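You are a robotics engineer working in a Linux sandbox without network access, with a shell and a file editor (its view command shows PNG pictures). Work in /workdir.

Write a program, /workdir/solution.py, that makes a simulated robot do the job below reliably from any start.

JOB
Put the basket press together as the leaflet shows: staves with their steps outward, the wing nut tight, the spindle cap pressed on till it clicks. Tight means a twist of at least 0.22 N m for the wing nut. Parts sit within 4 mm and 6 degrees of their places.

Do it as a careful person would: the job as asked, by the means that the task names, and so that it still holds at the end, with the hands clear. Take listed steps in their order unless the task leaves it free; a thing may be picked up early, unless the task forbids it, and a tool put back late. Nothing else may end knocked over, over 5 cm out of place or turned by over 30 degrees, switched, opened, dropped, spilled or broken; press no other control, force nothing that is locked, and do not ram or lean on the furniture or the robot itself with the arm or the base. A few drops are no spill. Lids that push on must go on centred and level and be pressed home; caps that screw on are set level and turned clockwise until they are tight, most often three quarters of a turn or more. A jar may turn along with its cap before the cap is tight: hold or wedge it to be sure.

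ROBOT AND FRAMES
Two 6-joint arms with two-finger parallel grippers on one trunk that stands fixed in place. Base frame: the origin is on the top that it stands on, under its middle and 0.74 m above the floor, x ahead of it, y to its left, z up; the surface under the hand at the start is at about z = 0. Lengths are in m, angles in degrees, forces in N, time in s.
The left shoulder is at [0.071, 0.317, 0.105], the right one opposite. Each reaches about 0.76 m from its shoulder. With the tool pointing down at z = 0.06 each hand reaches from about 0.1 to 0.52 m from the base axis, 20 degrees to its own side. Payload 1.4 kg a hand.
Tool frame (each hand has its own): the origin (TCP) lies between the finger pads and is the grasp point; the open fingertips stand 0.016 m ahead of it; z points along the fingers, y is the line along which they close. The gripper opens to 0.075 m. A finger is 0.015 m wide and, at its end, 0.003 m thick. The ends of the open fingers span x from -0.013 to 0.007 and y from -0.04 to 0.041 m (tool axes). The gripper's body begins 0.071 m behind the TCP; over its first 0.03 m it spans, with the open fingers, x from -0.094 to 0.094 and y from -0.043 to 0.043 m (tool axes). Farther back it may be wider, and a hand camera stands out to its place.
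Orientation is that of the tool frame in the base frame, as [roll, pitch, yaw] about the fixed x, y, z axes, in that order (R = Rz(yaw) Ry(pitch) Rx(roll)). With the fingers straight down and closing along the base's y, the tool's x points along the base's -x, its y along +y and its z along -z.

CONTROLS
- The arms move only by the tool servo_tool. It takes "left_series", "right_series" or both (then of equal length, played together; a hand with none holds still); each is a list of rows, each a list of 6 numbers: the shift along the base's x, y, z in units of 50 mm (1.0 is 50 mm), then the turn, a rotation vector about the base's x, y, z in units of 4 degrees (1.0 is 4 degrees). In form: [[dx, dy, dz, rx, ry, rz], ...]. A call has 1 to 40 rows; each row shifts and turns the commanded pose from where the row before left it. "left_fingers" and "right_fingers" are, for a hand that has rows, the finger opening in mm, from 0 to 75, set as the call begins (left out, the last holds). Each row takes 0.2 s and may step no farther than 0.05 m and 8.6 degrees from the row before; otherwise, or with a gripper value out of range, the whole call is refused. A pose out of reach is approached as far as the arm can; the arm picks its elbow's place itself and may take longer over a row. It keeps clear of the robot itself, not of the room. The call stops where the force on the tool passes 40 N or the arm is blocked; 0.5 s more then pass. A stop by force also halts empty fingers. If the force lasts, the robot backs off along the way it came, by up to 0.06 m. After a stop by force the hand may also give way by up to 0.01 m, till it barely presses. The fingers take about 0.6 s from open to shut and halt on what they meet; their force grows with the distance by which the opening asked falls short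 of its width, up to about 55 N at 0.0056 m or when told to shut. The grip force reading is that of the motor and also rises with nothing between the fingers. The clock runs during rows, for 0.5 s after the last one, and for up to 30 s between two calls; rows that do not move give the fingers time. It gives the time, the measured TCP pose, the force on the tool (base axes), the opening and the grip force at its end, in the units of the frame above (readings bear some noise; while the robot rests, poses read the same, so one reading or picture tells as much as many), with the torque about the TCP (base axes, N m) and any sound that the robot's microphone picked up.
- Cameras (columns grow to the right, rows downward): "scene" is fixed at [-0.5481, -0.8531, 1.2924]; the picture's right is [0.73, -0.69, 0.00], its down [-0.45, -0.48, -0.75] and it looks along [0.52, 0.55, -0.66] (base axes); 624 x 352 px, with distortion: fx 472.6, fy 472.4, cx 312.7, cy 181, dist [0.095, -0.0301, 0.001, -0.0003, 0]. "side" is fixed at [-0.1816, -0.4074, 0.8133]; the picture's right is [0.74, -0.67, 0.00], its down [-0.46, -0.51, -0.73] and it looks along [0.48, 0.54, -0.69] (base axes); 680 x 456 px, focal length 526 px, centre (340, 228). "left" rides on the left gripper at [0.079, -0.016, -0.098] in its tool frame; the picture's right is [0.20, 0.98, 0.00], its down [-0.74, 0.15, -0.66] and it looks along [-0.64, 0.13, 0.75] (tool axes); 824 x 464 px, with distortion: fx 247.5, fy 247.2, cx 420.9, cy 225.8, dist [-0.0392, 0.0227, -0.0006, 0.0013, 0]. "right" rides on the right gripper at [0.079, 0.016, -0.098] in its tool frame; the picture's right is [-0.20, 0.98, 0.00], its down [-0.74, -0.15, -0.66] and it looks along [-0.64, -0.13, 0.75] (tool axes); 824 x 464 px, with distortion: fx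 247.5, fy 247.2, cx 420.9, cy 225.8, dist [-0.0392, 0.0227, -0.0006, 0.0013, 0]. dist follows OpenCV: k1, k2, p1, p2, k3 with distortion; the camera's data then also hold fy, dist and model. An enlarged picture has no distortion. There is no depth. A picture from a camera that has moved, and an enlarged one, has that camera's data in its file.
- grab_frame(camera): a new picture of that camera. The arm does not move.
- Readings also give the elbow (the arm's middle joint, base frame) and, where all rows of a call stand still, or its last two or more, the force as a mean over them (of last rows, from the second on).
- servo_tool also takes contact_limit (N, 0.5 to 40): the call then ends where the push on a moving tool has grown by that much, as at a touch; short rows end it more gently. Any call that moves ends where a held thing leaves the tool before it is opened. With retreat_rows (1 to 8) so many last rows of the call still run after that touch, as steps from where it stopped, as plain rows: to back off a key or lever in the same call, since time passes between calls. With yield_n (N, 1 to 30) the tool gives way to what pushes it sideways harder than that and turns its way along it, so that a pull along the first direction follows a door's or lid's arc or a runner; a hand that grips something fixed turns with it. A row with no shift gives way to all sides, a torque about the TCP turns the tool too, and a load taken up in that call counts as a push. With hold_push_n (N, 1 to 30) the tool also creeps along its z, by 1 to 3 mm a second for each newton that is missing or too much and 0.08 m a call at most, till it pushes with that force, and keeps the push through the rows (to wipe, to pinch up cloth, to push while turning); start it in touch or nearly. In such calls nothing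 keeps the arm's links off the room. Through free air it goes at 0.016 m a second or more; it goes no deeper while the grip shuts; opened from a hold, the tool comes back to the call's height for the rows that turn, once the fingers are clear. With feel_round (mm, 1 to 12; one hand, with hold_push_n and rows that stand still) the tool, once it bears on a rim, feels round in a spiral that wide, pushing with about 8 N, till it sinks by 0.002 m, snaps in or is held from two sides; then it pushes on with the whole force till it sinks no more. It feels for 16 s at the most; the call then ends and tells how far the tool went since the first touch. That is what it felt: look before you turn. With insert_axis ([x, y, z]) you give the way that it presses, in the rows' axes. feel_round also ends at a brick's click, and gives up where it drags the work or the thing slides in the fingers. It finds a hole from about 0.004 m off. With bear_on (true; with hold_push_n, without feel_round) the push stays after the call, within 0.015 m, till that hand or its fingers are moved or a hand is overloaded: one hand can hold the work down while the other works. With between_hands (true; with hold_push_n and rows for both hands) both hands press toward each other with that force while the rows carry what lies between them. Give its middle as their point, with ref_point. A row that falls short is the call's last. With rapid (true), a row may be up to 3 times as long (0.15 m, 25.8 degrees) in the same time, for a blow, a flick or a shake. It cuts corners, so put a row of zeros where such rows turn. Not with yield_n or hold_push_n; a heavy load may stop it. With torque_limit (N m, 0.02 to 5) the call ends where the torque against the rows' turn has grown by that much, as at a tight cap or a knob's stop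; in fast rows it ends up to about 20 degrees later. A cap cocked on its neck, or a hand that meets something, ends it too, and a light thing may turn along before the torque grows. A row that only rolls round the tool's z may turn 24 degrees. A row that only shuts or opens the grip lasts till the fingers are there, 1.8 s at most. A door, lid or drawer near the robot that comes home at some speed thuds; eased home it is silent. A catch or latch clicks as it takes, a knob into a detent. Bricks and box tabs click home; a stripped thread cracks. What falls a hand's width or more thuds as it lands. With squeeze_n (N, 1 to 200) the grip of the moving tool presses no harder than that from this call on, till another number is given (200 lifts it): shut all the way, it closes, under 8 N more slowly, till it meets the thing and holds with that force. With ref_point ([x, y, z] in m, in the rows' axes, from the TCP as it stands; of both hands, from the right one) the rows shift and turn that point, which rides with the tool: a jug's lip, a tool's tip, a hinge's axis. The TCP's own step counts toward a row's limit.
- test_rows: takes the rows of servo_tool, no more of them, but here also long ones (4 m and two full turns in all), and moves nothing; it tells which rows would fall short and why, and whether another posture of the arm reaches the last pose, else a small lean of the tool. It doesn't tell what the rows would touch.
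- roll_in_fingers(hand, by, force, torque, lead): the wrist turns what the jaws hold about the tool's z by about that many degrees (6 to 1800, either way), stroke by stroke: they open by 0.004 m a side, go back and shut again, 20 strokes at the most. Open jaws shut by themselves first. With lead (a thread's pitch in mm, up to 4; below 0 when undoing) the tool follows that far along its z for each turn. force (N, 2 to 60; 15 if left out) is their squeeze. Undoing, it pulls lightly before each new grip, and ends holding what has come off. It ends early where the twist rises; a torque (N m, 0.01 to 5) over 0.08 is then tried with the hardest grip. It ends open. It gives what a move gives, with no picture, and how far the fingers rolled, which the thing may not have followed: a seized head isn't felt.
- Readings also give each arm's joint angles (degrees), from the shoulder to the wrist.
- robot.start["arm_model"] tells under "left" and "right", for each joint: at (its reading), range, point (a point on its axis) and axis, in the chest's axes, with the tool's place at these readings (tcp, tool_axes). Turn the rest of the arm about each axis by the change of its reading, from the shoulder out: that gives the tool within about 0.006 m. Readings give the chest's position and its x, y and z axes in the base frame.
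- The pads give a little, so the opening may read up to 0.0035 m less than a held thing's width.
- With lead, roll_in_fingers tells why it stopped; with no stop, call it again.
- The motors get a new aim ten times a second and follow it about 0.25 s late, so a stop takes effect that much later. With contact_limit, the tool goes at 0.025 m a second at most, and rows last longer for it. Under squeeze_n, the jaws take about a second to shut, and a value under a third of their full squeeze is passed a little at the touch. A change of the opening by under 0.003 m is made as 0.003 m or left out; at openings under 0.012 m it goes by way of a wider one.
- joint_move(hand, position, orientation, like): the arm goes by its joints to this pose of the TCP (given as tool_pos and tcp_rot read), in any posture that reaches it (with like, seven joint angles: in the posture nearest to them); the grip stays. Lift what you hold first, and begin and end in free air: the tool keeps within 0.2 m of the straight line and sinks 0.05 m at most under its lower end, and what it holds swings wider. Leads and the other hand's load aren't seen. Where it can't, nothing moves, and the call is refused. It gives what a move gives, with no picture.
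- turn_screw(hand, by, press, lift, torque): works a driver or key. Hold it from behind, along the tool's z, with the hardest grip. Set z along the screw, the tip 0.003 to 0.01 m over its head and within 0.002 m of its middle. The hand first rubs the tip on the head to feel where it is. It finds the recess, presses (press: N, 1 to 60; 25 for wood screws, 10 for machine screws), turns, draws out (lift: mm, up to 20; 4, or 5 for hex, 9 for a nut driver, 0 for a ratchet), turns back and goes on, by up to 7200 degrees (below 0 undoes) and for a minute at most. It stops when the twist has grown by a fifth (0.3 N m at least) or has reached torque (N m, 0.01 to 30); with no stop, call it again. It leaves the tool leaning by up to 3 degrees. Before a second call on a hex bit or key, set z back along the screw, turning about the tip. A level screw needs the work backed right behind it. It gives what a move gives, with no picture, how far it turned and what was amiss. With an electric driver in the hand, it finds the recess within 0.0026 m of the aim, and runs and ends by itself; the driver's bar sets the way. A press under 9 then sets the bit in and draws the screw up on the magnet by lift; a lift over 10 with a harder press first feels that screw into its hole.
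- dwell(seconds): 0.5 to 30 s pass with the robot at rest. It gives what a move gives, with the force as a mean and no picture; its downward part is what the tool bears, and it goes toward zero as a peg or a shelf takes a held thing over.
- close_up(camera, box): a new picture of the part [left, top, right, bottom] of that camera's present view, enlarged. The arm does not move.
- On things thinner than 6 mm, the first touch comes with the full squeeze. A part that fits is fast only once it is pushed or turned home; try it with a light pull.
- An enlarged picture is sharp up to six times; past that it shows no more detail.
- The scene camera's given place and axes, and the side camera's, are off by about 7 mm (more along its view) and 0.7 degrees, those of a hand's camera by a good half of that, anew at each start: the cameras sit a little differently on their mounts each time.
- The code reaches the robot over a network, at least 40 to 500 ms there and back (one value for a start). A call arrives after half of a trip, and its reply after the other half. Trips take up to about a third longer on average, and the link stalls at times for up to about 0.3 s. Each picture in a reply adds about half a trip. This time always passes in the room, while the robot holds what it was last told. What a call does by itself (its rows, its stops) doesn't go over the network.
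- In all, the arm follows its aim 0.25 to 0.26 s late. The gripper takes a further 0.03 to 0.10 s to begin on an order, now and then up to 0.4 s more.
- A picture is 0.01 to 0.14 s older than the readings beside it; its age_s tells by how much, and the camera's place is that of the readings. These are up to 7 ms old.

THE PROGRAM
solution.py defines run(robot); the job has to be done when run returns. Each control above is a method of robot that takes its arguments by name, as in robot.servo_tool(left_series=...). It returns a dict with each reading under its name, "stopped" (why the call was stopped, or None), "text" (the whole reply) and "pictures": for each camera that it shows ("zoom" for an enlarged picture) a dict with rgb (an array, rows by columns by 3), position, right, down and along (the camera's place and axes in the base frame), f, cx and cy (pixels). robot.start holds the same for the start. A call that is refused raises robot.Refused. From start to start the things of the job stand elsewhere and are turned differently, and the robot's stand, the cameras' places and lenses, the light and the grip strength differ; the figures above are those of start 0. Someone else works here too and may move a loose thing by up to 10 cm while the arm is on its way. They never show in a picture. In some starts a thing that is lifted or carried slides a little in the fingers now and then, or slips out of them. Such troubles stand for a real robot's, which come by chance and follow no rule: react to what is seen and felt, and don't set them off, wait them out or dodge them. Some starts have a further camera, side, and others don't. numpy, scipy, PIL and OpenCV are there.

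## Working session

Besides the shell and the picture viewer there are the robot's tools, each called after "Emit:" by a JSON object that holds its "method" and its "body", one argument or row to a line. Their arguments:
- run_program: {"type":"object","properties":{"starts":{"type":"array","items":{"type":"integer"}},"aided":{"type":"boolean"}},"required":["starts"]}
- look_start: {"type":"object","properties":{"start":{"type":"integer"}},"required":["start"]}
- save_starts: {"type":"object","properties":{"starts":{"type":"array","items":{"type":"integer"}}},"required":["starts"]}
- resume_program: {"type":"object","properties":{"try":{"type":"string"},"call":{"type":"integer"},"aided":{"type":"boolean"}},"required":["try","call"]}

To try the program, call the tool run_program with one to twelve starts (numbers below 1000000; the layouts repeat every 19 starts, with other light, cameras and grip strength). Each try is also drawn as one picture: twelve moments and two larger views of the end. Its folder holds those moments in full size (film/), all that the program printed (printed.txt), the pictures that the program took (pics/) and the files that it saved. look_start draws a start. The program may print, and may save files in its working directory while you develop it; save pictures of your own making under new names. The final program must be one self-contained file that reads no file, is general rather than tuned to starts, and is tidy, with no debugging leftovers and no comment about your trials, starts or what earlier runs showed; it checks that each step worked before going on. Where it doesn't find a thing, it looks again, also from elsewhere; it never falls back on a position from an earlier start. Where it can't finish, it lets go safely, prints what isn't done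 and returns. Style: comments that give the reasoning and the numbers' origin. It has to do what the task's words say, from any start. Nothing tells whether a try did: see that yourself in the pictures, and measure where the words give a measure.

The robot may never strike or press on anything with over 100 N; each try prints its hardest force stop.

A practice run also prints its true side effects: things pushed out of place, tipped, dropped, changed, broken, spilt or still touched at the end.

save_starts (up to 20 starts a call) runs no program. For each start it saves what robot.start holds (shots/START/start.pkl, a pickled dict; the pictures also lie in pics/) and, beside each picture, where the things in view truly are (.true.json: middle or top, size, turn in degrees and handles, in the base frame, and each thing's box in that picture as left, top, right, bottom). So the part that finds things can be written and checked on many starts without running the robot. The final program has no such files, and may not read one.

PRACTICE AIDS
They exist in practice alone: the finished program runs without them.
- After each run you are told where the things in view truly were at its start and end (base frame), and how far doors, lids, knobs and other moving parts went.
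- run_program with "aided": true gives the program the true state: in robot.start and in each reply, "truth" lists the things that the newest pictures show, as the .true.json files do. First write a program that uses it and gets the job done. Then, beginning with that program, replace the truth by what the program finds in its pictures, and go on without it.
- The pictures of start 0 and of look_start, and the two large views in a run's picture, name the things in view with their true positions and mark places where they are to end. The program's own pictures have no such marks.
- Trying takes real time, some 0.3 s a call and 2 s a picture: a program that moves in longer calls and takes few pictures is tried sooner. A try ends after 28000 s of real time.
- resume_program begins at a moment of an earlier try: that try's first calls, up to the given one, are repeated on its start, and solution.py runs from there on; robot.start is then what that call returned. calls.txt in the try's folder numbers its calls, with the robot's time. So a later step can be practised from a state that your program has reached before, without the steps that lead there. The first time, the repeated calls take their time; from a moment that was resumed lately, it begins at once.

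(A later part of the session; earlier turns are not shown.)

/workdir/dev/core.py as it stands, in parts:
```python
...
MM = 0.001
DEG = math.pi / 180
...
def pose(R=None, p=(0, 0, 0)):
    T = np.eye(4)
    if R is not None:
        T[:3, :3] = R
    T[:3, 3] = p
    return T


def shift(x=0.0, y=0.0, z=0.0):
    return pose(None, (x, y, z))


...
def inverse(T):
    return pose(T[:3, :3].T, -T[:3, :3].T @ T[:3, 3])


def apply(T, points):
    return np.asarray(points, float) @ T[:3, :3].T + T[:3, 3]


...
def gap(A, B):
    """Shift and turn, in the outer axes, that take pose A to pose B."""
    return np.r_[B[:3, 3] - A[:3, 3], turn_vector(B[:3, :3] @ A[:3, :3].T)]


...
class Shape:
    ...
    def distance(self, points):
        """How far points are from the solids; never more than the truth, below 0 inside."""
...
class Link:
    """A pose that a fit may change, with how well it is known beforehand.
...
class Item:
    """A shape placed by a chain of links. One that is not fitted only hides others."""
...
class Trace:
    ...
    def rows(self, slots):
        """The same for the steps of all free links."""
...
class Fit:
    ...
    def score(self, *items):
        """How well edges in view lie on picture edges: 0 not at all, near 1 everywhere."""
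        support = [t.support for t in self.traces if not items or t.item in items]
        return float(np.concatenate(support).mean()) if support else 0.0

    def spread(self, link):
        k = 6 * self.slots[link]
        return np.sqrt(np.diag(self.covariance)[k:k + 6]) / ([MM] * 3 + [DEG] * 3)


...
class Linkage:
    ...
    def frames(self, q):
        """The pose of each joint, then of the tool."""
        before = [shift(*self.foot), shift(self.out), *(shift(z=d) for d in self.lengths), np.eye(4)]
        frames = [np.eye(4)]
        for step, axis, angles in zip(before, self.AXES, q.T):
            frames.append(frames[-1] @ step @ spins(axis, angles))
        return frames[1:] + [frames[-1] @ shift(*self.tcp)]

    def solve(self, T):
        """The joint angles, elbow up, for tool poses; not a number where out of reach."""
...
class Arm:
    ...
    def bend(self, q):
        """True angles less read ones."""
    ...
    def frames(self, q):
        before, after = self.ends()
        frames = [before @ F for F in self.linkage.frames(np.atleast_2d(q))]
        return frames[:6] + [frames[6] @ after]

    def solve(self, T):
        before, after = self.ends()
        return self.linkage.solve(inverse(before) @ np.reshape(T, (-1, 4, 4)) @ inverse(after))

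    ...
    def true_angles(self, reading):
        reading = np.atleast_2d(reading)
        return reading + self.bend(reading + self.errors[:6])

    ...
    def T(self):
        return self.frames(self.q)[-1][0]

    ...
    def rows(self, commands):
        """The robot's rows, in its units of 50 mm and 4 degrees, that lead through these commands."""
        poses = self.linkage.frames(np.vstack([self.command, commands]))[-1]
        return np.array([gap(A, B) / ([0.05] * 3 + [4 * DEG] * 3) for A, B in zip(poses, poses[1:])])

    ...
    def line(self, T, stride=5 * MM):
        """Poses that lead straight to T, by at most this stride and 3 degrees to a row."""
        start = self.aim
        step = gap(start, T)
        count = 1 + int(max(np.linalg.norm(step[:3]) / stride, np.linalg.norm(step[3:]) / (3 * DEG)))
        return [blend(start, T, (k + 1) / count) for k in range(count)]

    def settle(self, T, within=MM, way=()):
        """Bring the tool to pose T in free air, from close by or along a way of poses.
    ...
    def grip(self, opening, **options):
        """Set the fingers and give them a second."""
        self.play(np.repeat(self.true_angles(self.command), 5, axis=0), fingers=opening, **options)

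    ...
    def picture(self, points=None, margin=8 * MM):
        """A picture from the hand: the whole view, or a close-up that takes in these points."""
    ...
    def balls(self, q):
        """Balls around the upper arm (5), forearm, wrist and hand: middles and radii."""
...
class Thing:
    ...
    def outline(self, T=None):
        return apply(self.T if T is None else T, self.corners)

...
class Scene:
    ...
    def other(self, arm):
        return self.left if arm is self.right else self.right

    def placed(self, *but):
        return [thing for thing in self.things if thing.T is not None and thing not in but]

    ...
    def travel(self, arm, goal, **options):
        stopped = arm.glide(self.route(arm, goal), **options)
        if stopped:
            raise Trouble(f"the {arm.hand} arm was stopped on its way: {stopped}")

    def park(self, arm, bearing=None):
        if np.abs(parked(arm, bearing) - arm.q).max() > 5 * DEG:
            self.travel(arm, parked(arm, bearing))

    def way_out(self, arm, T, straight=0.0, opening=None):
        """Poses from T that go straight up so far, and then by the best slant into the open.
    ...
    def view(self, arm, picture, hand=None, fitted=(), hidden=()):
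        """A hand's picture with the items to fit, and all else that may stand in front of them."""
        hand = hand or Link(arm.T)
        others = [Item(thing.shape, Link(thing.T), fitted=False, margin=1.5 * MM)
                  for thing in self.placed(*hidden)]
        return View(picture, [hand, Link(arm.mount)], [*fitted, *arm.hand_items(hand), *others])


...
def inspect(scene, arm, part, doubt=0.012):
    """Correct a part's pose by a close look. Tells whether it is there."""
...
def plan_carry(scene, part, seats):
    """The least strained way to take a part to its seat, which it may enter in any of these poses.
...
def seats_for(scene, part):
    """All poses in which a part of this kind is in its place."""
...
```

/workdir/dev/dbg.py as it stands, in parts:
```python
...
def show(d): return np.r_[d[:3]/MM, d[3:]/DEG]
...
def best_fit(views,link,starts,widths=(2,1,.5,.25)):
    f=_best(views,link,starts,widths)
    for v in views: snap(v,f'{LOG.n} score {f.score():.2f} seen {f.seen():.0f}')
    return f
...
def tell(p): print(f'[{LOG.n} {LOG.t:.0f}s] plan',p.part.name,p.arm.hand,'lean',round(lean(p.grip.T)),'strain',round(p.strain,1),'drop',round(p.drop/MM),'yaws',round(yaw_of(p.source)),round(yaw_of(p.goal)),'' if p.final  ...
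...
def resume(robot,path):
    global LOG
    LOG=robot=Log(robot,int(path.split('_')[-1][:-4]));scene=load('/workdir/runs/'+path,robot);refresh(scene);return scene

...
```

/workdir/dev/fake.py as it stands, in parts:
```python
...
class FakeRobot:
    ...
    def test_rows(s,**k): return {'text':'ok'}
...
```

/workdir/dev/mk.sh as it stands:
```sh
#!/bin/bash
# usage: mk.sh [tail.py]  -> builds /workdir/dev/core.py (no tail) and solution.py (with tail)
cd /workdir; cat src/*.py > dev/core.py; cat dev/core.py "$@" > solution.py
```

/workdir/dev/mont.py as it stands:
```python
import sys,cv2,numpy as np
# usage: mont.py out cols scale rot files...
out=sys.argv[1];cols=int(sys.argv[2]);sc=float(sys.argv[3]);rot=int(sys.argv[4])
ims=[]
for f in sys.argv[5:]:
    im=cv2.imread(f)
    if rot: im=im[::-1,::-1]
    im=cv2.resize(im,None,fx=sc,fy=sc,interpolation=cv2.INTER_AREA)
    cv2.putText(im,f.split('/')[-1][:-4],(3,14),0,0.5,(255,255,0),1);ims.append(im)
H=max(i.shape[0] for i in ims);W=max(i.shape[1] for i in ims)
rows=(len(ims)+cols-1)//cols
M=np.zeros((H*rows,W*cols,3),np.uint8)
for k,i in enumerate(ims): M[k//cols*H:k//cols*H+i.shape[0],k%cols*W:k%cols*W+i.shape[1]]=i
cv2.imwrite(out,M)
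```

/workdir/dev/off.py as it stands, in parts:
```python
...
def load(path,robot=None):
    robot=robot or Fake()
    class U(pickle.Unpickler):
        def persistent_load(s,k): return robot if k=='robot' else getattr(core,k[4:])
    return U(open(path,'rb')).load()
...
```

```bash
cd /workdir; grep -n "leant" runs/032_start*/printed.txt | cut -c1-200; python3 dev/mont.py pics/m.png 3 0.6 0 runs/032_start12/v0016_001.jpg runs/032_start12/v0016_002.jpg runs/032_start12/v0017_003.jpg runs/032_start12/v0017_004.jpg runs/032_start12/v0020_005.jpg runs/032_start12/v0020_006.jpg runs/032_start12/v0026_010.jpg runs/032_start12/v0032_014.jpg runs/032_start12/v0044_022.jpg runs/032_start12/v0059_032.jpg runs/032_start12/v0062_033.jpg runs/032_start12/v0068_035.jpg
```

```text
runs/032_start7/printed.txt:371:  [647] text: the left forearm leant on something, up to 8 N
runs/032_start7/printed.txt:372:  [648] text: the left forearm leant on something, up to 12 N
runs/032_start7/printed.txt:373:  [649] text: the left forearm leant on something, up to 15 N
runs/032_start7/printed.txt:374:  [650] text: the left forearm leant on something, up to 16 N
runs/032_start7/printed.txt:375:  [651] text: the left forearm leant on something, up to 13 N
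runs/032_start7/printed.txt:377:  [652] text: the left forearm leant on something, up to 14 N
```

View /workdir/pics/m.png

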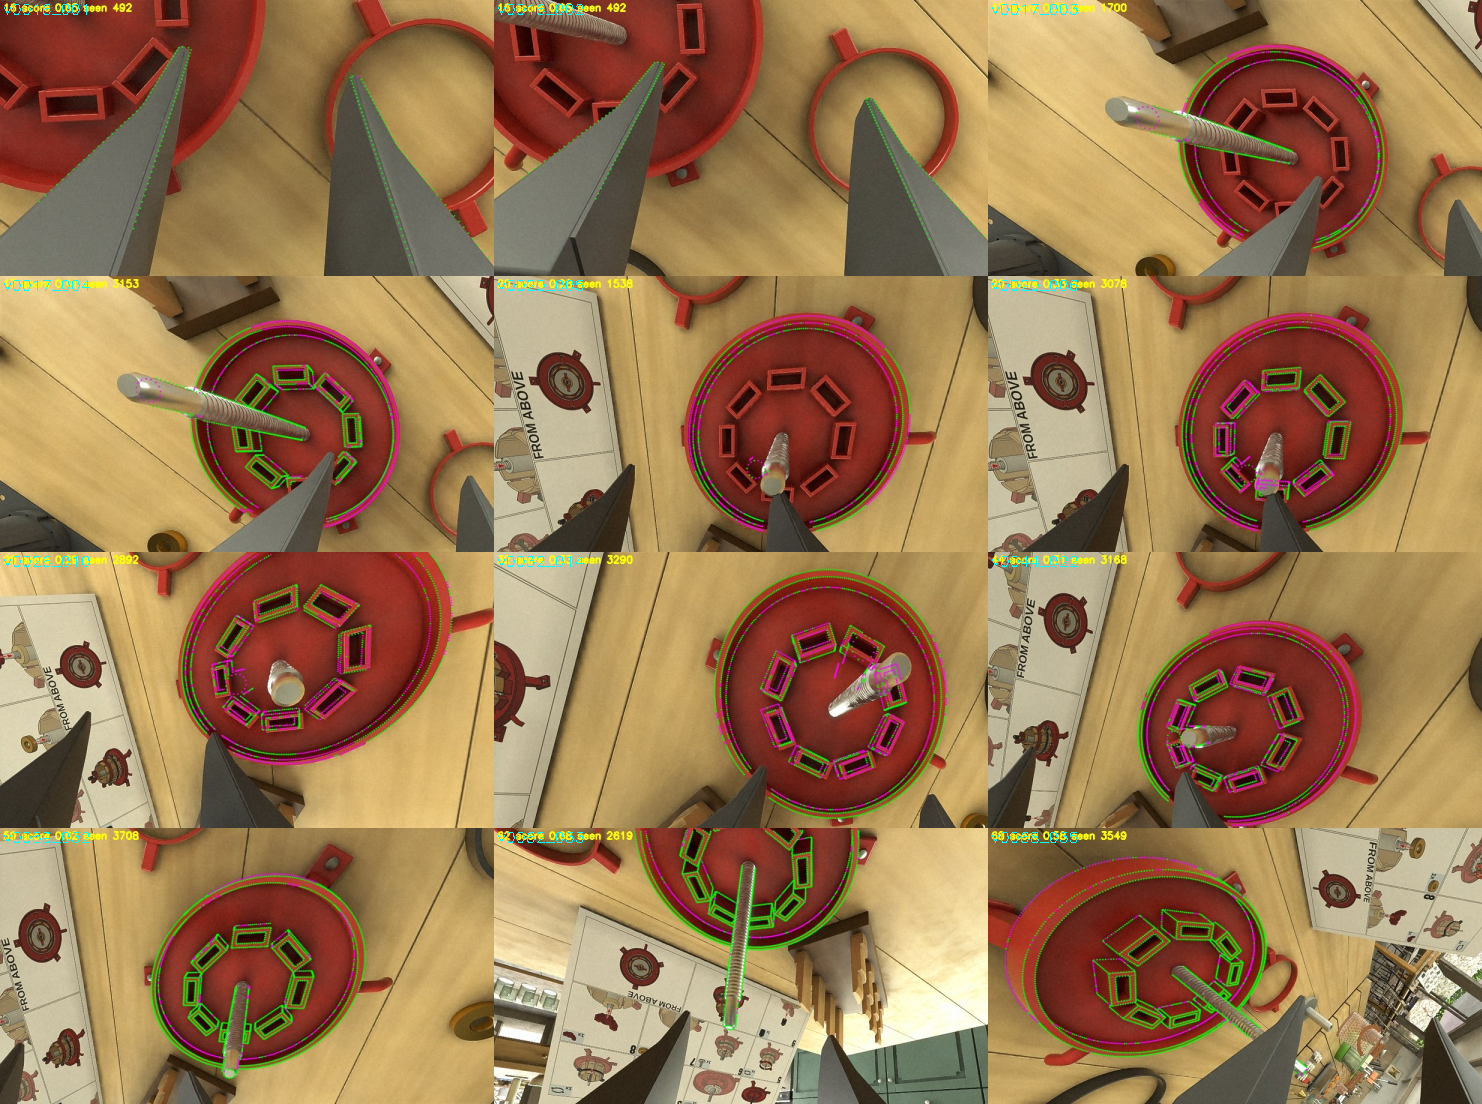

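```bash
cd /workdir; f(){ echo "== $1"; grep -v "^saved\|  down\|  dab\|^Beginning\|  load\|  base\|  error" runs/032_start$1/printed.txt | awk "/$2/{f=1} f" | cut -c1-200 | head -$3; }; f 7 "plan narrow hoop" 75; f 3 "plan narrow hoop" 45
```

```text
== 7
[467 1116s] plan narrow hoop right lean 40 strain 1.3 drop 0 yaws 80 90  cpu 148
  inspect narrow hoop 0.65 1179 [-0.61 -3.14  2.59 -0.1  -0.08 -0.21]
  gripped narrow hoop 26.6 [ 1.94  2.65  5.53  0.74 -0.63  0.12]
  [478] TROUBLE the fingers did not close on the narrow hoop: something holds it back
 view 0 left [216.    66.74 230.05]
  spot narrow hoop 0.65 1166 [405.07  -5.32   4.74] 81 0 True
[486 1156s] plan narrow hoop right lean 40 strain 5.4 drop 0 yaws 81 90  cpu 153
  inspect narrow hoop 0.65 1095 [-0.17 -0.03  3.16 -0.15 -0.04 -0.26]
  gripped narrow hoop 26.6 [ 2.36  2.67  5.8   1.16 -0.75  0.46]
  [499] TROUBLE the fingers did not close on the narrow hoop: something holds it back
 view 0 left [189.53  53.23 271.84]
  spot narrow hoop 0.65 1188 [405.77  -2.92   5.3 ] 81 0 True
[507 1205s] plan narrow hoop right lean 40 strain 9.2 drop 0 yaws 81 90  cpu 159
  inspect narrow hoop 0.66 1110 [ 0.85  0.56  2.38 -0.07  0.02 -0.01]
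  gripped narrow hoop 26.6 [ 2.76  2.9   7.35  1.31 -0.38 -0.03]
  [521] TROUBLE the fingers did not close on the narrow hoop: something holds it back
 view 0 right [190.02 -35.88 248.23]
  spot narrow hoop 0.69 1192 [408.47  -1.97   6.98] 82 0 True
[529 1258s] plan narrow hoop right lean 40 strain 13.1 drop 0 yaws 82 90  cpu 166
  inspect narrow hoop 0.66 1124 [ 0.61 -1.18  0.58 -0.08  0.01 -0.29]
  gripped narrow hoop 11.5 [ 0.76  0.23  1.44  0.27 -0.02 -0.08]
  left 1.8
  inspect narrow hoop 0.5 354 [ 0.4   1.03  0.68 -0.58  0.02 -0.15]
  released narrow hoop [ 0.4   1.03  0.68 -0.58  0.02 -0.15]
[572 1370s] plan press plate right lean 55 strain 0.6 drop 0 yaws 60 68  cpu 174
  inspect press plate 0.75 302 [ 3.27 -1.63  4.75 -0.08 -0.18  0.  ]
  gripped press plate 25.3 [-0.2   0.21 -0.04  0.1  -0.05 -0.02]
  [585] stopped: stopped in row 18 (right hand): the held thing left the tool; the commanded pose is now the measured one
  [585] text: heard: thud
  [585] TROUBLE the press plate slipped in the fingers
 view 0 right [239.54 -81.25 256.99]
  spot press plate 0.6 681 [420.18 -37.71  44.21] 0 0 True
[592 1414s] plan press plate left lean 55 strain 0.6 drop 0 yaws -24 8  cpu 178
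  inspect press plate 0.64 300 [-1.64 -1.59 -2.55  0.05 -0.02 -0.  ]
  gripped press plate 25.2 [ 0.29 -0.58 -0.84  0.13  0.    0.07]
  left 0.7
  inspect press plate 0.6 114 [-2.1  -2.44  0.3   0.03 -0.01 -0.  ]
  released press plate [-2.1  -2.44  0.3   0.03 -0.01 -0.  ]
[639 1524s] plan thrust collar left lean -25 strain 2.8 drop 0 yaws 0 98  cpu 182
  inspect thrust collar 0.73 148 [-0.91 -0.83  0.53 -0.17  0.23 -0.  ]
  [647] text: the left forearm leant on something, up to 8 N
  [648] text: the left forearm leant on something, up to 12 N
  [649] text: the left forearm leant on something, up to 15 N
  [650] text: the left forearm leant on something, up to 16 N
  [651] text: the left forearm leant on something, up to 13 N
  gripped thrust collar 32.9 [ 0.6  -0.06  2.18 -0.29 -0.3  -0.06]
  [652] text: the left forearm leant on something, up to 14 N
  left -0.1
  inspect thrust collar 0.64 128 [ 0.14 -0.52  0.41  0.23  0.21  0.  ]
  released thrust collar [ 0.14 -0.52  0.41  0.23  0.21  0.  ]
[673 1614s] plan wing nut left lean -35 strain 1.9 drop 0 yaws -92 98  cpu 186
  inspect wing nut 0.66 238 [ 0.49 -2.41  0.56 -0.01  1.6   1.32]
  [677] TROUBLE the left arm cannot get down to the wing nut
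[679 1630s] plan wing nut left lean -35 strain 5.3 drop 0 yaws -90 98  cpu 188
  inspect wing nut 0.56 386 [ 0.71 -0.01  0.38  0.81 -1.05 -2.28]
  [683] TROUBLE the left arm cannot get down to the wing nut
[685 1644s] plan wing nut left lean -35 strain 9.4 drop 0 yaws -93 98  cpu 192
  inspect wing nut 0.59 360 [   0.49   -0.03    0.08    1.32    4.44 -178.78]
  [689] TROUBLE the left arm cannot get down to the wing nut
[691 1659s] plan wing nut left lean -35 strain 13.5 drop 0 yaws -91 98  cpu 195
  inspect wing nut 0.62 240 [-0.69  0.13 -0.04 -1.15  0.61 -0.19]
  [695] TROUBLE the left arm cannot get down to the wing nut
  [697] TROUBLE no hand can take the wing nut to its seat
  [697] TROUBLE no hand can take the wing nut to its seat
  [697] TROUBLE no hand can take the wing nut to its seat
  [697] TROUBLE no hand can take the wing nut to its seat
  [697] TROUBLE no hand can take the wing nut to its seat
  [697] TROUBLE no hand can take the wing nut to its seat
  [697] TROUBLE no hand can take the wing nut to its seat
  [697] TROUBLE it did not work in 11 rounds
Stopping, since it did not work in 11 rounds. Not done: fitting the wing nut, tightening the wing nut, fitting the spindle cap
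                                                                                                                                                                                                        
== 3
[463 1210s] plan narrow hoop left lean 50 strain 6.4 drop 0 yaws -103 0 STAGE [420. -60.   0.] tilt 0 cpu 134
  inspect narrow hoop 0.64 1095 [-0.36 -2.42 -2.02  0.16 -0.01 -0.41]
  gripped narrow hoop 11.3 [ 0.    0.16  1.54 -0.06 -0.03  0.12]
  [478] TROUBLE the narrow hoop does not lift: something holds it back
  inspect narrow hoop 0.72 938 [   0.33    0.03    1.45   -0.46   -0.52 -179.57]
  released narrow hoop [   0.33    0.03    1.45   -0.46   -0.52 -179.57]
[498 1311s] plan narrow hoop left lean 45 strain 5.8 drop 0 yaws -60 0 STAGE [420. -60.   0.] tilt 0 cpu 139
  inspect narrow hoop 0.61 714 [-2.56 -0.02 -0.72 -0.03 -0.1  -1.3 ]
  gripped narrow hoop 11.6 [-0.52  0.06 -0.36 -0.07  0.05 -0.06]
  inspect narrow hoop 0.68 954 [ -1.45  -3.06   0.9   -0.09   0.59 178.87]
  released narrow hoop [ -1.45  -3.06   0.9   -0.09   0.59 178.87]
[526 1392s] plan narrow hoop right lean 45 strain 1.1 drop 0 yaws -1 90  cpu 145
  inspect narrow hoop 0.66 1124 [ 2.21  1.05  0.13  0.23 -0.14 -0.26]
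  gripped narrow hoop 11.6 [-0.34 -0.02  0.93 -0.05 -0.13  0.32]
  left 3.0
  inspect narrow hoop 0.6 207 [ 0.1   2.67  1.46 -0.72  0.02  0.11]
  released narrow hoop [ 0.1   2.67  1.46 -0.72  0.02  0.11]
[566 1494s] plan press plate right lean 55 strain 0.6 drop 0 yaws 48 60  cpu 153
  inspect press plate 0.08 286 [ 0.48 18.21 -0.   -0.26  0.06 -0.  ]
  [570] TROUBLE the press plate is not where it was
 view 0 right [ 316.04 -196.6   317.27]
  spot press plate 0.45 650 [ 378.37 -196.13   45.24] 0 0 True
[576 1509s] plan press plate left lean 55 strain 0.6 drop 0 yaws -60 8  cpu 157
  inspect press plate 0.65 306 [-4.1  -3.24 -0.88 -0.36  0.08  0.  ]
  gripped press plate 24.6 [ 0.18 -0.04  0.82 -0.05 -0.12  0.03]
  left 0.8
  inspect press plate 0.63 122 [-0.99 -1.99  1.03  0.09 -0.24  0.  ]
  released press plate [-0.99 -1.99  1.03  0.09 -0.24  0.  ]
[624 1631s] plan thrust collar left lean 45 strain 1.3 drop 0 yaws -48 23  cpu 161
  inspect thrust collar 0.64 222 [ 2.39  1.71  0.95  0.38 -0.15 -0.  ]
  gripped thrust collar 32.1 [ 0.39 -0.67 -0.2  -0.25  0.2  -0.17]
  left 0.5
  inspect thrust collar 0.73 176 [ 0.47 -1.79  0.48 -0.12 -0.38 -0.  ]
  released thrust collar [ 0.47 -1.79  0.48 -0.12 -0.38 -0.  ]
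[658 1722s] plan wing nut left lean -25 strain 2.0 drop 0 yaws 94 98  cpu 166
  inspect wing nut 0.55 344 [ 0.06  0.58  1.08  0.06 -1.23 -0.11]
  [662] TROUBLE the left arm cannot get down to the wing nut
[664 1734s] plan wing nut left lean -25 strain 6.1 drop 0 yaws 94 98  cpu 167
  inspect wing nut 0.56 344 [ 0.39 -0.05  0.38 -0.25 -1.05  0.19]
  [668] TROUBLE the left arm cannot get down to the wing nut
[670 1745s] plan wing nut left lean -25 strain 10.2 drop 0 yaws 94 98  cpu 170
  inspect wing nut 0.56 297 [-0.12  0.46  0.03  0.68 -0.2  -0.  ]
  [676] text: left hand out of reach, approached as far as the arm can: row 6 (row 6: the arm would meet the robot's body; short by 0.009 m and 1.0 degrees)
  gripped wing nut 42.1 [12.97  6.92 32.67 -0.69 -0.29  0.14]
  [678] text: left hand out of reach, approached as far as the arm can: row 1 (row 1: the arm would meet the robot's body; short by 0.037 m and 1.0 degrees)
```

```bash
cd /workdir; f(){ echo "== $1"; grep -v "^saved\|  down\|  dab\|^Beginning\|  load\|  base\|  error" runs/032_start$1/printed.txt | awk "/$2/{f=1} f" | cut -c1-200 | head -$3; }; f 9 "plan drain" 22;  f 9 "plan wide hoop" 14; f 10 "plan thrust" 34; f 14 "plan wide hoop" 30
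```

```text
== 9
[128 265s] plan drain plate right lean 54 strain 5.1 drop 29 yaws -36 60  cpu 83
  inspect drain plate 0.63 508 [ 0.87 -1.31  2.1  -0.37 -0.67  0.  ]
  gripped drain plate 22.6 [ 0.54 -0.07 -0.27 -0.14 -0.15  0.2 ]
  left 66.8
  left 80.9
  left 58.2
  [188] TROUBLE the drain plate does not go down to its seat
  inspect drain plate 0.55 500 [ 4.61 -1.93  2.92 -0.21 -0.46  0.  ]
  released drain plate [ 4.61 -1.93  2.92 -0.21 -0.46  0.  ]
[206 456s] plan drain plate right lean 54 strain 4.9 drop 29 yaws 84 60  cpu 96
  inspect drain plate 0.58 508 [-0.9   2.42  0.27  0.28 -0.09  0.  ]
  gripped drain plate 40.3 [-3.48 -0.28 -1.8   0.08  0.6   0.02]
  [216] TROUBLE the fingers did not close on the drain plate: something holds it back
 view 0 right [ 253.07 -227.05  266.17]
  spot drain plate 0.52 550 [ 454.48 -150.47   12.96] 0 0 True
[222 489s] plan drain plate right lean 54 strain 4.9 drop 29 yaws 60 60  cpu 98
  inspect drain plate 0.55 508 [-1.35  0.6   0.5  -0.22 -0.33 -0.  ]
  gripped drain plate 21.5 [-0.11 -0.22  0.08  0.04 -0.02  0.01]
  left 72.2
  left 77.3
  left 1.0
  inspect drain plate 0.72 216 [ 1.45 -1.24  0.41  0.01 -0.11 -0.  ]
== 9
[536 1272s] plan wide hoop right lean 45 strain 1.0 drop 0 yaws 104 90  cpu 155
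  inspect wide hoop 0.65 1206 [   0.41    0.67    1.61    0.21   -0.13 -179.56]
  gripped wide hoop 11.3 [ 0.44  0.98  0.43 -0.12 -0.11  0.17]
  left 2.4
  inspect wide hoop 0.56 532 [ 0.85 -0.29  0.44 -0.5  -0.09 -0.14]
  released wide hoop [ 0.85 -0.29  0.44 -0.5  -0.09 -0.14]
  [587] TROUBLE no hand can take the narrow hoop to its seat
  [591] TROUBLE no hand can take the narrow hoop to its seat
  [591] TROUBLE no hand can take the narrow hoop to its seat
  [591] TROUBLE no hand can take the narrow hoop to its seat
  [591] TROUBLE no hand can take the narrow hoop to its seat
  [591] TROUBLE no hand can take the narrow hoop to its seat
  [591] TROUBLE no hand can take the narrow hoop to its seat
  [591] TROUBLE no hand can take the narrow hoop to its seat
== 10
[518 1195s] plan thrust collar left lean -25 strain 1.5 drop 0 yaws 24 -150  cpu 140
  inspect thrust collar 0.75 177 [ 0.56 -0.45  1.31  0.88  0.59 -0.  ]
  gripped thrust collar 50.4 [ 2.3  -0.46  4.41 -0.12  0.05  0.17]
  [530] TROUBLE the fingers did not close on the thrust collar: something holds it back
 view 0 left [212.52 178.19 313.23]
  spot thrust collar 0.69 220 [140.8  255.94   4.45] 0 0 True
[536 1230s] plan thrust collar left lean -25 strain 1.9 drop 0 yaws -96 -150  cpu 143
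  inspect thrust collar 0.74 140 [ 0.36  1.47  1.47 -0.07  0.25 -0.  ]
  [542] text: left hand out of reach, approached as far as the arm can: row 8 (row 8: the arm would meet the robot's body; short by 0.009 m and 2.0 degrees)
  gripped thrust collar 50.4 [ 9.22 -5.41 22.76  0.51  0.35 -0.07]
  [544] text: left hand out of reach, approached as far as the arm can: row 1 (row 1: the arm would meet the robot's body; short by 0.026 m and 1.0 degrees)
  [544] TROUBLE the fingers did not close on the thrust collar: out of reach
 view 0 right [110.38 113.06 272.43]
  spot thrust collar 0.58 222 [137.46 257.7    5.65] 0 0 True
[552 1263s] plan thrust collar left lean -25 strain 5.4 drop 0 yaws 24 -150  cpu 147
  inspect thrust collar 0.77 176 [ 3.   -0.34  0.08  0.87  0.58 -0.  ]
  gripped thrust collar 50.0 [-0.07 -0.35  4.07 -0.25  0.31  0.17]
  [564] TROUBLE the fingers did not close on the thrust collar: something holds it back
 view 0 left [272.4  258.01 324.26]
  spot thrust collar 0.67 222 [141.14 256.59   4.53] 0 0 True
[570 1301s] plan thrust collar left lean -25 strain 5.8 drop 0 yaws -96 -150  cpu 150
  inspect thrust collar 0.74 140 [-0.28  1.13  1.01 -0.03  0.31  0.  ]
  [576] text: left hand out of reach, approached as far as the arm can: row 8 (row 8: the arm would meet the robot's body; short by 0.01 m and 2.0 degrees)
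  gripped thrust collar 50.4 [10.15 -4.97 23.88  0.27 -0.17 -0.23]
  [578] text: left hand out of reach, approached as far as the arm can: row 1 (row 1: the arm would meet the robot's body; short by 0.026 m and 0.0 degrees)
  [578] TROUBLE the fingers did not close on the thrust collar: out of reach
 view 0 left [121.41 186.76 259.54]
  spot thrust collar 0.67 218 [139.25 257.16   5.11] 0 0 True
[586 1333s] plan thrust collar right lean -35 strain 6.6 drop 0 yaws -36 144 STAGE [300. -90.   0.] tilt 0 cpu 156
  inspect thrust collar 0.71 135 [-2.15  0.38 -0.31  0.02 -0.2  -0.  ]
  gripped thrust collar 50.0 [-1.2   0.59  3.7   0.48  0.61  0.27]
  [600] TROUBLE the fingers did not close on the thrust collar: something holds it back
 view 0 left [195.38 443.06 283.28]
  spot thrust collar 0.67 224 [138.89 254.13   4.15] 0 0 True
== 14
[391 987s] plan wide hoop right lean 40 strain 1.1 drop 0 yaws 92 90  cpu 133
  inspect wide hoop 0.69 1148 [  -1.52    0.97   -0.95   -0.23   -0.19 -179.67]
  gripped wide hoop 26.4 [ 2.02  6.46  5.55  1.52 -0.48  0.12]
  [404] TROUBLE the fingers did not close on the wide hoop: something holds it back
 view 0 left [117.21  22.9  321.66]
  spot wide hoop 0.5 1250 [151.95  47.38   6.63] 91 0 True
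[410 1033s] plan wide hoop right lean 40 strain 5.1 drop 0 yaws 91 90  cpu 139
  inspect wide hoop 0.68 1119 [-1.52  0.97  0.12 -0.12  0.12  0.64]
  gripped wide hoop 26.4 [ 2.24  6.02  5.84  1.63 -0.47  0.19]
  [421] TROUBLE the fingers did not close on the wide hoop: something holds it back
 view 0 left [ 67.8 217.8 248.2]
  spot wide hoop 0.57 1294 [152.93  53.37   7.72] 91 0 True
[427 1077s] plan wide hoop left lean 35 strain 6.0 drop 0 yaws -89 -90 STAGE [ 240. -150.    0.] tilt 0 cpu 144
  inspect wide hoop 0.57 1208 [ 0.53  0.23 -0.44 -0.25  0.04 -0.16]
  gripped wide hoop 11.4 [-0.09  0.23  0.26 -0.06  0.12  0.01]
  inspect wide hoop 0.64 1064 [ 1.78 -1.1   0.   -0.11  0.12  0.86]
  released wide hoop [ 1.78 -1.1   0.   -0.11  0.12  0.86]
[453 1152s] plan wide hoop right lean 40 strain 1.1 drop 0 yaws 91 90  cpu 149
  inspect wide hoop 0.69 1088 [-0.46  1.71  1.41 -0.05 -0.43 -0.07]
  gripped wide hoop 11.6 [ 0.41  1.55  0.51  0.46 -0.23  0.19]
  left 2.5
  inspect wide hoop 0.6 304 [-1.13  0.33  1.31 -0.13 -0.01 43.38]
  released wide hoop [-1.13  0.33  1.31 -0.13 -0.01 43.38]
[498 1274s] plan wide hoop left lean 40 strain 6.0 drop 0 yaws -47 -90 STAGE [ 240. -150.    0.] tilt 0 cpu 156
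  inspect wide hoop 0.62 567 [  0.4    0.84  -1.26  -0.03   0.08 136.67]
  gripped wide hoop 11.6 [-0.81  0.04 -0.61 -0.03  0.11 -0.13]
  [509] TROUBLE the left arm cannot reach along its path
  [510] TROUBLE the left arm cannot reach along its path
  [511] TROUBLE the left arm cannot reach along its path
  [512] stopped: stopped in row 4 (left hand): the force on the tool changed by as much as was asked; the commanded pose now lies on the row's line, as far along as the tool got
```

```bash
cd /workdir; grep -n "plan drain" -A32 runs/032_start9/printed.txt | head -34 | cut -c1-150; ls runs/032_start7/state_th* runs/032_start5/state_wi* runs/032_start10/state_th* runs/032_start3/state_wing*; cat > dev/q1.py <<'EOF'
from off import *
sc=load('/workdir/runs/032_start7/state_thrustcollar_639.pkl')
p=[p for p in sc.parts if p.name=='thrust collar'][0]
pl=plan_carry(sc,p,seats_for(sc,p));arm=pl.arm;T=pl.source@pl.grip.T;q=arm.solve(T)
print(arm.hand,q/DEG,T[:3,3],T[:3,2],arm.linkage.foot,arm.linkage.lengths,arm.linkage.out)
F=arm.frames(q)
for f in F: print(f[0,:3,3])
b,r=arm.balls(q)
for t in sc.placed(p): print(t.name,t.T[:3,3],((t.shape.distance(apply(inverse(t.T),b[0]))-r)/MM)[3:].min(),((t.shape.distance(apply(inverse(t.T),b[0]))-r)/MM)[3:].argmin()+3)
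print(b[0]/MM)
EOF
cd dev; python3 q1.py
```

```text
28:[128 265s] plan drain plate right lean 54 strain 5.1 drop 29 yaws -36 60  cpu 83
29-  inspect drain plate 0.63 508 [ 0.87 -1.31  2.1  -0.37 -0.67  0.  ]
30-  gripped drain plate 22.6 [ 0.54 -0.07 -0.27 -0.14 -0.15  0.2 ]
31-  load 0.62 [-0.04  0.15 -0.65 -0.13 -0.92  0.18] 0.61 [-0.02  0.16 -0.71 -0.14 -0.94  0.19]
32-  base 0.48 126 [ 0.35 -1.68 -0.12  0.12  0.06 -0.03]
33-  error [ -1.89   9.22 -15.81  -0.51  -1.5   -0.  ]
34-  load 0.62 [-0.08  0.14 -0.5  -0.16 -0.85  0.22] 0.62 [-0.05  0.14 -0.57 -0.17 -0.87  0.23]
35-  base 0.56 86 [ 0.45  0.3  -1.07 -0.05  0.11  0.03]
36-  error [ 2.11 -0.26 -0.1   0.11 -0.06 -0.  ]
37-  load 0.62 [-0.06  0.13 -0.52 -0.16 -0.84  0.22] 0.62 [-0.03  0.13 -0.6  -0.17 -0.86  0.23]
38-  base 0.59 86 [ 0.31  1.29 -0.75 -0.03  0.1   0.  ]
39-  error [ 0.5  -0.23  0.74  0.05  0.04 -0.  ]
40-  down 8.0 [ 0.07  0.88 -1.66  0.02 -0.1   0.3 ] [ 0.5 -0.2 -0.9]
41-  down 16.0 [-0.32  1.21 -2.19 -0.17 -0.18  0.16] [ 0.8  0.6 -1. ]
42-  down 24.0 [-1.19 -0.88 -2.74 -0.21  0.24  0.26] [ 0.7  0.3 -0.9]
43-  down 32.0 [-0.71 -0.08 -1.07 -0.01 -0.15  0.12] [-0.5 -0.8 -0.8]
44-  down 40.0 [-1.28 -0.59 -1.79 -0.05 -0.04  0.1 ] [-0.6 -0.5 -1.7]
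45-  down 48.0 [-1.02 -0.59 -0.87  0.06 -0.05  0.28] [ 0.8 -0.9 -1.5]
46-  down 56.0 [-1.52 -0.8   0.03  0.18  0.09  0.22] [ 0.7  0.7 -1.1]
47-  down 64.0 [-0.6  -0.43  2.42  0.48 -0.16  0.33] [-0.5  0.3 -1.7]
48-  left 66.8
49-  load 0.61 [-0.14  0.15 -0.29 -0.2  -0.71  0.28] 0.61 [-0.14  0.15 -0.31 -0.2  -0.73  0.28]
50-  base 0.56 92 [ 0.34  1.5  -0.86  0.01  0.13 -0.03]
51-  error [-0.51  0.93 -2.46 -0.2   0.25  0.  ]
52-  load 0.62 [-0.16  0.11 -0.26 -0.17 -0.72  0.23] 0.62 [-0.16  0.1  -0.27 -0.17 -0.74  0.23]
53-  base 0.58 86 [ 0.23  0.91 -0.57  0.02  0.08 -0.03]
54-  error [-1.19  0.7   0.11  0.05  0.05  0.  ]
55-  down 8.0 [ 0.94  0.49 -2.09 -0.18 -0.03  0.42] [-0.3 -0.3 -1.6]
56-  down 16.0 [-0.14  1.26 -4.26 -0.22  0.08  0.4 ] [ 0.8  1.6 -1.2]
57-  down 24.0 [-1.02  0.49 -2.04 -0.07  0.11  0.46] [-0.9 -0.8 -2.1]
58-  down 32.0 [-0.24 -0.94 -3.87 -0.34  0.25  0.27] [-0.2 -1.  -0.6]
59-  down 40.0 [-0.33 -0.77 -3.23 -0.22  0.08  0.3 ] [-0.2 -0.3 -1.9]
60-  down 48.0 [-0.36 -0.19  0.52  0.06 -0.06  0.18] [ 1.2 -0.8 -0.9]
--
runs/032_start10/state_thrustcollar_518.pkl
runs/032_start10/state_thrustcollar_532.pkl
runs/032_start10/state_thrustcollar_548.pkl
runs/032_start10/state_thrustcollar_566.pkl
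runs/032_start10/state_thrustcollar_582.pkl
runs/032_start10/state_thrustcollar_608.pkl
runs/032_start10/state_thrustcollar_624.pkl
runs/032_start10/state_thrustcollar_635.pkl
runs/032_start10/state_thrustcollar_641.pkl
runs/032_start10/state_thrustcollar_653.pkl
runs/032_start10/state_thrustcollar_663.pkl
runs/032_start3/state_wingnut_658.pkl
runs/032_start3/state_wingnut_664.pkl
runs/032_start3/state_wingnut_670.pkl
runs/032_start3/state_wingnut_682.pkl
runs/032_start3/state_wingnut_693.pkl
runs/032_start5/state_widehoop_439.pkl
runs/032_start5/state_widehoop_452.pkl
runs/032_start5/state_widehoop_468.pkl
runs/032_start5/state_widehoop_484.pkl
runs/032_start5/state_widehoop_500.pkl
runs/032_start5/state_widehoop_518.pkl
runs/032_start5/state_widehoop_532.pkl
runs/032_start5/state_widehoop_558.pkl
runs/032_start5/state_widehoop_601.pkl
runs/032_start5/state_wingnut_709.pkl
runs/032_start5/state_wingnut_734.pkl
runs/032_start7/state_thrustcollar_639.pkl
runs/032_start7/state_thrustcollar_673.pkl
left [[-24.52  -1.33 128.25  76.5   10.71 -22.32]] [0.12 0.23 0.02] [-0.42  0.   -0.91] [0.06 0.3  0.1 ] [np.float64(0.2640265138201086), np.float64(0.25216179329946076), np.float64(0.07401109231810431)] 0.020041207548448767
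[0.06 0.3  0.1 ]
[0.08 0.3  0.1 ]
[0.07 0.3  0.37]
[0.25 0.21 0.22]
[0.23 0.23 0.15]
[0.23 0.23 0.15]
[0.12 0.23 0.02]
arm stand [0.06 0.3  0.  ] -11.35902093193017 14
arm stand [ 0.06 -0.3   0.  ] 356.86234481934014 13
camera mast [0. 0. 0.] 155.65126798133224 16
press [0.34 0.15 0.  ] -1.2865959140459238 13
leaflet [0.57 0.08 0.  ] 278.5895299262251 11
drain plate [0.34 0.15 0.04] 61.50757423546362 11
stave [0.39 0.15 0.04] 37.78033164150463 12
stave [0.31 0.18 0.04] -19.941690272443488 13
stave [0.34 0.2  0.04] 0.49215430670546123 13
stave [0.34 0.1  0.04] 0.451704691627669 13
stave [0.38 0.18 0.04] 7.066435526744352 13
stave [0.3  0.15 0.04] -25.832902441644475 13
stave [0.38 0.12 0.04] 39.20504191429327 12
stave [0.31 0.12 0.04] 6.909383454797371 13
wide hoop [0.34 0.15 0.07] 13.98549786918863 11
narrow hoop [0.34 0.15 0.1 ] 2.421680194235186 11
press plate [0.34 0.15 0.06] 38.78695198494137 11
wing nut [0.14 0.3  0.  ] -21.53633414586395 13
spindle cap [0.37 0.53 0.  ] 277.9643242602589 13
rack [0.37 0.36 0.  ] 52.65104900564316 13
[[ 76.88 296.44 101.52]
 [ 74.64 296.78 167.48]
 [ 72.4  297.12 233.45]
 [ 70.15 297.47 299.42]
 [ 67.91 297.81 365.39]
 [115.68 276.1  351.6 ]
 [152.74 259.47 321.7 ]
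 [189.79 242.83 291.81]
 [226.84 226.19 261.91]
 [263.89 209.55 232.02]
 [227.3  227.16 147.71]
 [261.58 211.76 121.02]
 [210.46 227.06 111.43]
 [188.56 226.96  73.8 ]
 [139.64 226.96  30.41]
 [134.47 226.96 137.64]
 [ 78.59 213.66 152.93]]
```

```bash
cd /workdir; cat > dev/x1.py <<'EOF'
@guarded
def run(robot):
    scene=resume(robot,'032_start5/state_widehoop_439.pkl')
    p=[p for p in scene.parts if p.name=='wide hoop'][0]
    plan=plan_carry(scene,p,seats_for(scene,p));tell(plan);arm=plan.arm
    scene.park(scene.other(arm));arm.grip(.026)
    way=scene.way_out(arm,plan.source@plan.grip.T,.008)
    scene.travel(arm,arm.solve(way[-1])[0])
    def t(corners):
        corners=np.vstack([arm.true_angles(arm.command),corners])
        path=np.vstack([np.linspace(a,b,40//len(corners)+1)[1:] for a,b in zip(corners,corners[1:])])
        r=robot.test_rows(**{arm.hand+'_series':arm.rows(path-arm.bend(path)).tolist()});print({k:v for k,v in r.items() if k not in('pictures','truth')})
    t(arm.solve(way[::-1]));t(arm.solve(way[0]));t(arm.solve(way[2]));t(arm.solve(way[-2]))
    print(arm.solve(way)/DEG);print(arm.balls(arm.solve(way[0]))[0]/MM)
EOF
dev/mk.sh dev/dbg.py dev/x1.py
cat > dev/x2.py <<'EOF'
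@guarded
def run(robot):
    scene=resume(robot,'032_start10/state_thrustcollar_518.pkl')
    p=[p for p in scene.parts if p.name=='thrust collar'][0]
    plan=plan_carry(scene,p,seats_for(scene,p));tell(plan);arm=plan.arm
    scene.park(scene.other(arm));arm.grip(.05)
    way=scene.way_out(arm,plan.source@plan.grip.T,.008)
    scene.travel(arm,arm.solve(way[-1])[0])
    inspect(scene,arm,p)
    goal=pose(plan.source[:3,:3],p.T[:3,3])@plan.grip.T;T0=p.T.copy()
    print('way',[(T[:3,3]-way[0][:3,3])/MM for T in way[-1:]])
    for h in (30,15,8,4,2,0):
        G=shift(z=h*MM)@goal
        print(h,arm.settle(G,1*MM,arm.line(G)),show(gap(G,arm.T)),arm.force,arm.q/DEG)
        link=Link(T0,(5,5,8,.5,.5,.01));it=Item(p.shape,link);v=scene.view(arm,arm.picture(p.outline(T0),.012),None,[it],[p])
        f=best_fit([v],link,[T0,shift(z=.003)@T0,shift(z=-.003)@T0]);print('   ',f.score(),show(gap(T0,link.T)),link.T[:3,3]/MM,f.spread(link))
    robot.close_up(camera='scene',box=[200,100,400,213])
EOF
```

```text
(no output)
```

Emit:
{"method": "resume_program", "body": {
  "try": "032_start5",
  "call": 439,
  "aided": true
}}

```text
start 5: the program ran to its end; ended at 966 s after 9 calls; force stops 0; side effects: none; picture: runs/033_start5/film.png
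truly, at the start (base frame, m): drain plate middle [0.244, -0.221, 0.011], turned -77.0 degrees; beech stave middle [0.326, 0.456, 0.053], turned 101.0 degrees; beech stave middle [0.338, 0.395, 0.053], turned 101.0 degrees; beech stave middle [0.349, 0.334, 0.053], turned 101.0 degrees; beech stave middle [0.361, 0.273, 0.053], turned 101.0 degrees; beech stave middle [0.402, 0.47, 0.053], turned -79.0 degrees; beech stave middle [0.413, 0.409, 0.053], turned -79.0 degrees; beech stave middle [0.424, 0.348, 0.053], turned -79.0 degrees; beech stave middle [0.436, 0.288, 0.053], turned -79.0 degrees; wide hoop middle [0.162, 0.012, 0.007], turned -104.0 degrees; narrow hoop middle [0.381, -0.057, 0.007], turned -117.0 degrees; press plate middle [0.416, -0.264, 0.044], turned -106.0 degrees; thrust collar middle [0.259, 0.332, 0.005], turned -99.0 degrees; wing nut middle [0.198, 0.398, 0.013], turned -81.0 degrees; spindle cap middle [0.323, 0.539, 0.011], turned -78.0 degrees; tea light middle [0.41, -0.59, 0.028], turned 114.0 degrees
truly, at the end (base frame, m): drain plate middle [0.35, 0.151, 0.047], turned 76.0 degrees; beech stave middle [0.402, 0.15, 0.084], turned -90.0 degrees; beech stave middle [0.313, 0.187, 0.083], turned 45.0 degrees; beech stave middle [0.314, 0.113, 0.084], turned 135.0 degrees; beech stave middle [0.298, 0.15, 0.084], turned 90.0 degrees; beech stave middle [0.387, 0.114, 0.084], turned -136.0 degrees; beech stave middle [0.35, 0.098, 0.084], turned 180.0 degrees; beech stave middle [0.387, 0.186, 0.084], turned -44.0 degrees; beech stave middle [0.35, 0.202, 0.084], turned 0.0 degrees; wide hoop middle [0.162, 0.012, 0.007], turned -104.0 degrees; narrow hoop middle [0.381, -0.057, 0.007], turned -117.0 degrees; press plate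 middle [0.416, -0.264, 0.044], turned -106.0 degrees; thrust collar middle [0.259, 0.332, 0.005], turned -99.0 degrees; wing nut middle [0.198, 0.398, 0.013], turned -81.0 degrees; spindle cap middle [0.323, 0.539, 0.011], turned -78.0 degrees; stave holder middle [0.381, 0.372, 0.01], turned -79.0 degrees
                                                                                                                                                                                                                                                                                                                                                                                                                                                                                                                                                                                                                                                                                                                                                                                                                                                                                                                                                                                                                                                                                                                                                                                                                                                                                                                                                                                                                                                                                                                                                                                                                                                                                                                                                                                                                                                                                                                                                                                                                                                                                                                                                                           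                                                                                                                                                                                                                                                                                                                                                                                                           966s cpu 2 []
```

```bash
cd /workdir; cut -c1-900 runs/033_start5/printed.txt | head -50; dev/mk.sh dev/dbg.py dev/x2.py
```

```text
[439 0s] plan wide hoop right lean 40 strain 1.3 drop 0 yaws 76 89  cpu 1
{'stopped': None, 'text': 'every row is in reach', 'every row is in reach': ''}
{'stopped': None, 'text': 'every row is in reach', 'every row is in reach': ''}
{'stopped': None, 'text': 'every row is in reach', 'every row is in reach': ''}
{'stopped': None, 'text': 'every row is in reach', 'every row is in reach': ''}
[[ 67.9  -26.08 142.88  22.63  -5.85  -5.72]
 [ 67.88 -26.72 142.18  23.97  -5.86  -5.74]
 [ 67.87 -27.32 141.46  25.29  -5.87  -5.75]
 [ 67.84 -28.28 140.18  27.53  -5.88  -5.77]
 [ 67.81 -29.13 138.88  29.69  -5.9   -5.79]
 [ 67.79 -29.88 137.54  31.78  -5.92  -5.81]
 [ 67.76 -30.53 136.17  33.8   -5.94  -5.83]]
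[[[  65.08 -283.24  105.74]
  [  53.6  -309.31  165.29]
  [  42.12 -335.38  224.84]
  [  30.63 -361.45  284.38]
  [  19.15 -387.52  343.93]
  [  39.72 -337.6   338.55]
  [  57.01 -296.25  315.4 ]
  [  74.29 -254.9   292.24]
  [  91.57 -213.55  269.09]
  [ 108.85 -172.2   245.94]
  [ 124.27 -137.02  171.57]
  [ 139.56  -99.1   192.87]
  [ 130.57 -111.92  141.06]
  [ 137.36  -85.83  103.05]
  [ 141.95  -67.75   40.37]
  [ 117.48 -164.06   81.01]
  [  91.94 -189.89   42.4 ]]]
                                                                                                                                                                                                                                                                                                                                                                                                                                                                                                                                                                                                                                                                                                                                                                                                                                                                                                                                    
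```

Emit:
{"method": "resume_program", "body": {
  "try": "032_start10",
  "call": 518,
  "aided": true
}}

```text
start 10: the program ran to its end; ended at 1268 s after 30 calls; force stops 0; side effects: none; picture: runs/034_start10/film.png
truly, at the start (base frame, m): drain plate middle [0.306, -0.219, 0.011], turned -92.0 degrees; beech stave middle [0.459, 0.47, 0.053], turned 66.0 degrees; beech stave middle [0.434, 0.413, 0.053], turned 66.0 degrees; beech stave middle [0.409, 0.357, 0.053], turned 66.0 degrees; beech stave middle [0.385, 0.299, 0.054], turned 66.0 degrees; beech stave middle [0.529, 0.439, 0.053], turned -114.0 degrees; beech stave middle [0.504, 0.383, 0.053], turned -114.0 degrees; beech stave middle [0.48, 0.326, 0.053], turned -114.0 degrees; beech stave middle [0.455, 0.269, 0.053], turned -114.0 degrees; wide hoop middle [0.208, 0.003, 0.007], turned -120.0 degrees; narrow hoop middle [0.465, -0.067, 0.007], turned -76.0 degrees; press plate middle [0.406, -0.214, 0.044], turned -85.0 degrees; thrust collar middle [0.144, 0.258, 0.005], turned -65.0 degrees; wing nut middle [0.172, 0.373, 0.013], turned -90.0 degrees; spindle cap middle [0.161, 0.469, 0.011], turned -105.0 degrees; tea light middle [0.41, -0.59, 0.028], turned 114.0 degrees
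truly, at the end (base frame, m): drain plate middle [0.349, 0.15, 0.047], turned -31.0 degrees; beech stave middle [0.402, 0.15, 0.084], turned -90.0 degrees; beech stave middle [0.313, 0.187, 0.083], turned 45.0 degrees; beech stave middle [0.35, 0.203, 0.083], turned 0.0 degrees; beech stave middle [0.387, 0.187, 0.083], turned -45.0 degrees; beech stave middle [0.386, 0.114, 0.084], turned -135.0 degrees; beech stave middle [0.35, 0.099, 0.084], turned -180.0 degrees; beech stave middle [0.314, 0.114, 0.084], turned 135.0 degrees; beech stave middle [0.298, 0.15, 0.084], turned 90.0 degrees; wide hoop middle [0.349, 0.151, 0.075], turned -90.0 degrees; narrow hoop middle [0.35, 0.152, 0.111], turned -89.0 degrees; press plate middle [0.351, 0.15, 0.102], turned -2.0 degrees; thrust collar middle [0.144, 0.258, 0.005], turned -65.0 degrees; wing nut middle [0.172, 0.373, 0.013], turned -90.0 degrees; spindle cap middle [0.161, 0.469, 0.011], turned -105.0 degrees; tea light middle [0.31, -0.59, 0.028], turned 153.0 degrees
                                                                                                                                                                                                                                                                                                                                                                                                                                                                                                                                                                                                                                                                                                                                                                                                                                                                                                                                                                                                                                                                                                                                                                                                                                                                                                                                                                                                             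                                                                                                                                                                                                                                                                                                                                                                                                                                                                                                                                                                                                                                                                                                                                                                                                                                                                                                                                                                                                                                                                                                                                                                        1267s cpu 3 []
```

```bash
cd /workdir; cut -c1-300 runs/034_start10/printed.txt | head -50; python3 dev/mont.py pics/m.png 3 0.55 0 runs/034_start10/v0*.jpg $(ls runs/034_start10/pics/*.png | tail -1)
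```

```text
[518 0s] plan thrust collar left lean -25 strain 1.5 drop 0 yaws 24 -150  cpu 2
  inspect thrust collar 0.75 177 [ 0.54 -0.29  1.3   1.06  0.69 -0.  ]
way [array([27.18,  0.  , 48.77])]
30 None [ 0.11  0.06  0.61 -0.13  0.08 -0.03] [ 0.6 -0.4  0.1] [  1.53  -5.05 125.08  84.97   9.45 -20.13]
    0.7362363504460971 [ 0.59  0.43  0.94  0.09 -0.1  -0.  ] [140.97 257.7    1.43] [0.1  0.11 0.54 0.46 0.46 0.01]
15 None [-0.95  0.02 -0.07  0.    0.   -0.28] [ 0.1 -1.1 -0.3] [  1.29  -3.19 127.5   80.59   9.34 -20.18]
    0.7356020967401834 [ 0.89  0.22  0.67  0.01 -0.08 -0.  ] [141.27 257.49   1.16] [0.1  0.11 0.49 0.46 0.46 0.01]
8 None [-0.11 -0.84  0.06  0.05 -0.08  0.12] [-0.5  0.3 -0.7] [  1.2   -2.14 128.35  78.53   9.5  -20.66]
    0.7132731405080626 [ 1.28  0.5   0.8  -0.02 -0.07 -0.  ] [141.66 257.77   1.3 ] [0.1  0.11 0.47 0.45 0.46 0.01]
4 None [-0.32  0.06  0.6  -0.21  0.22 -0.13] [-0.1  0.6  1.2] [  1.51  -1.17 128.67  77.65   9.49 -20.03]
    0.698919640004203 [ 1.41  0.21  0.42  0.01 -0.08 -0.  ] [141.79 257.48   0.91] [0.1  0.11 0.46 0.46 0.46 0.01]
2 None [-0.5  -0.43  2.41 -0.17  0.35  0.03] [1.7 1.8 7. ] [  1.41  -1.07 128.71  77.61   9.55 -20.28]
    0.695451314172332 [ 1.17  0.25  0.37  0.01 -0.09 -0.  ] [141.54 257.52   0.86] [0.1  0.11 0.46 0.46 0.46 0.01]
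0 None [ 0.32 -0.72  2.92 -0.2   0.22  0.17] [ 6.6  6.2 18.6] [  1.42  -0.81 128.81  77.11   9.65 -20.39]
    0.6977209352855134 [ 1.94  0.2  -1.17  0.03 -0.11 -0.  ] [142.32 257.47  -0.68] [0.1  0.11 0.46 0.46 0.46 0.01]
                                                                                                                                                                                                                                                                                                            
```

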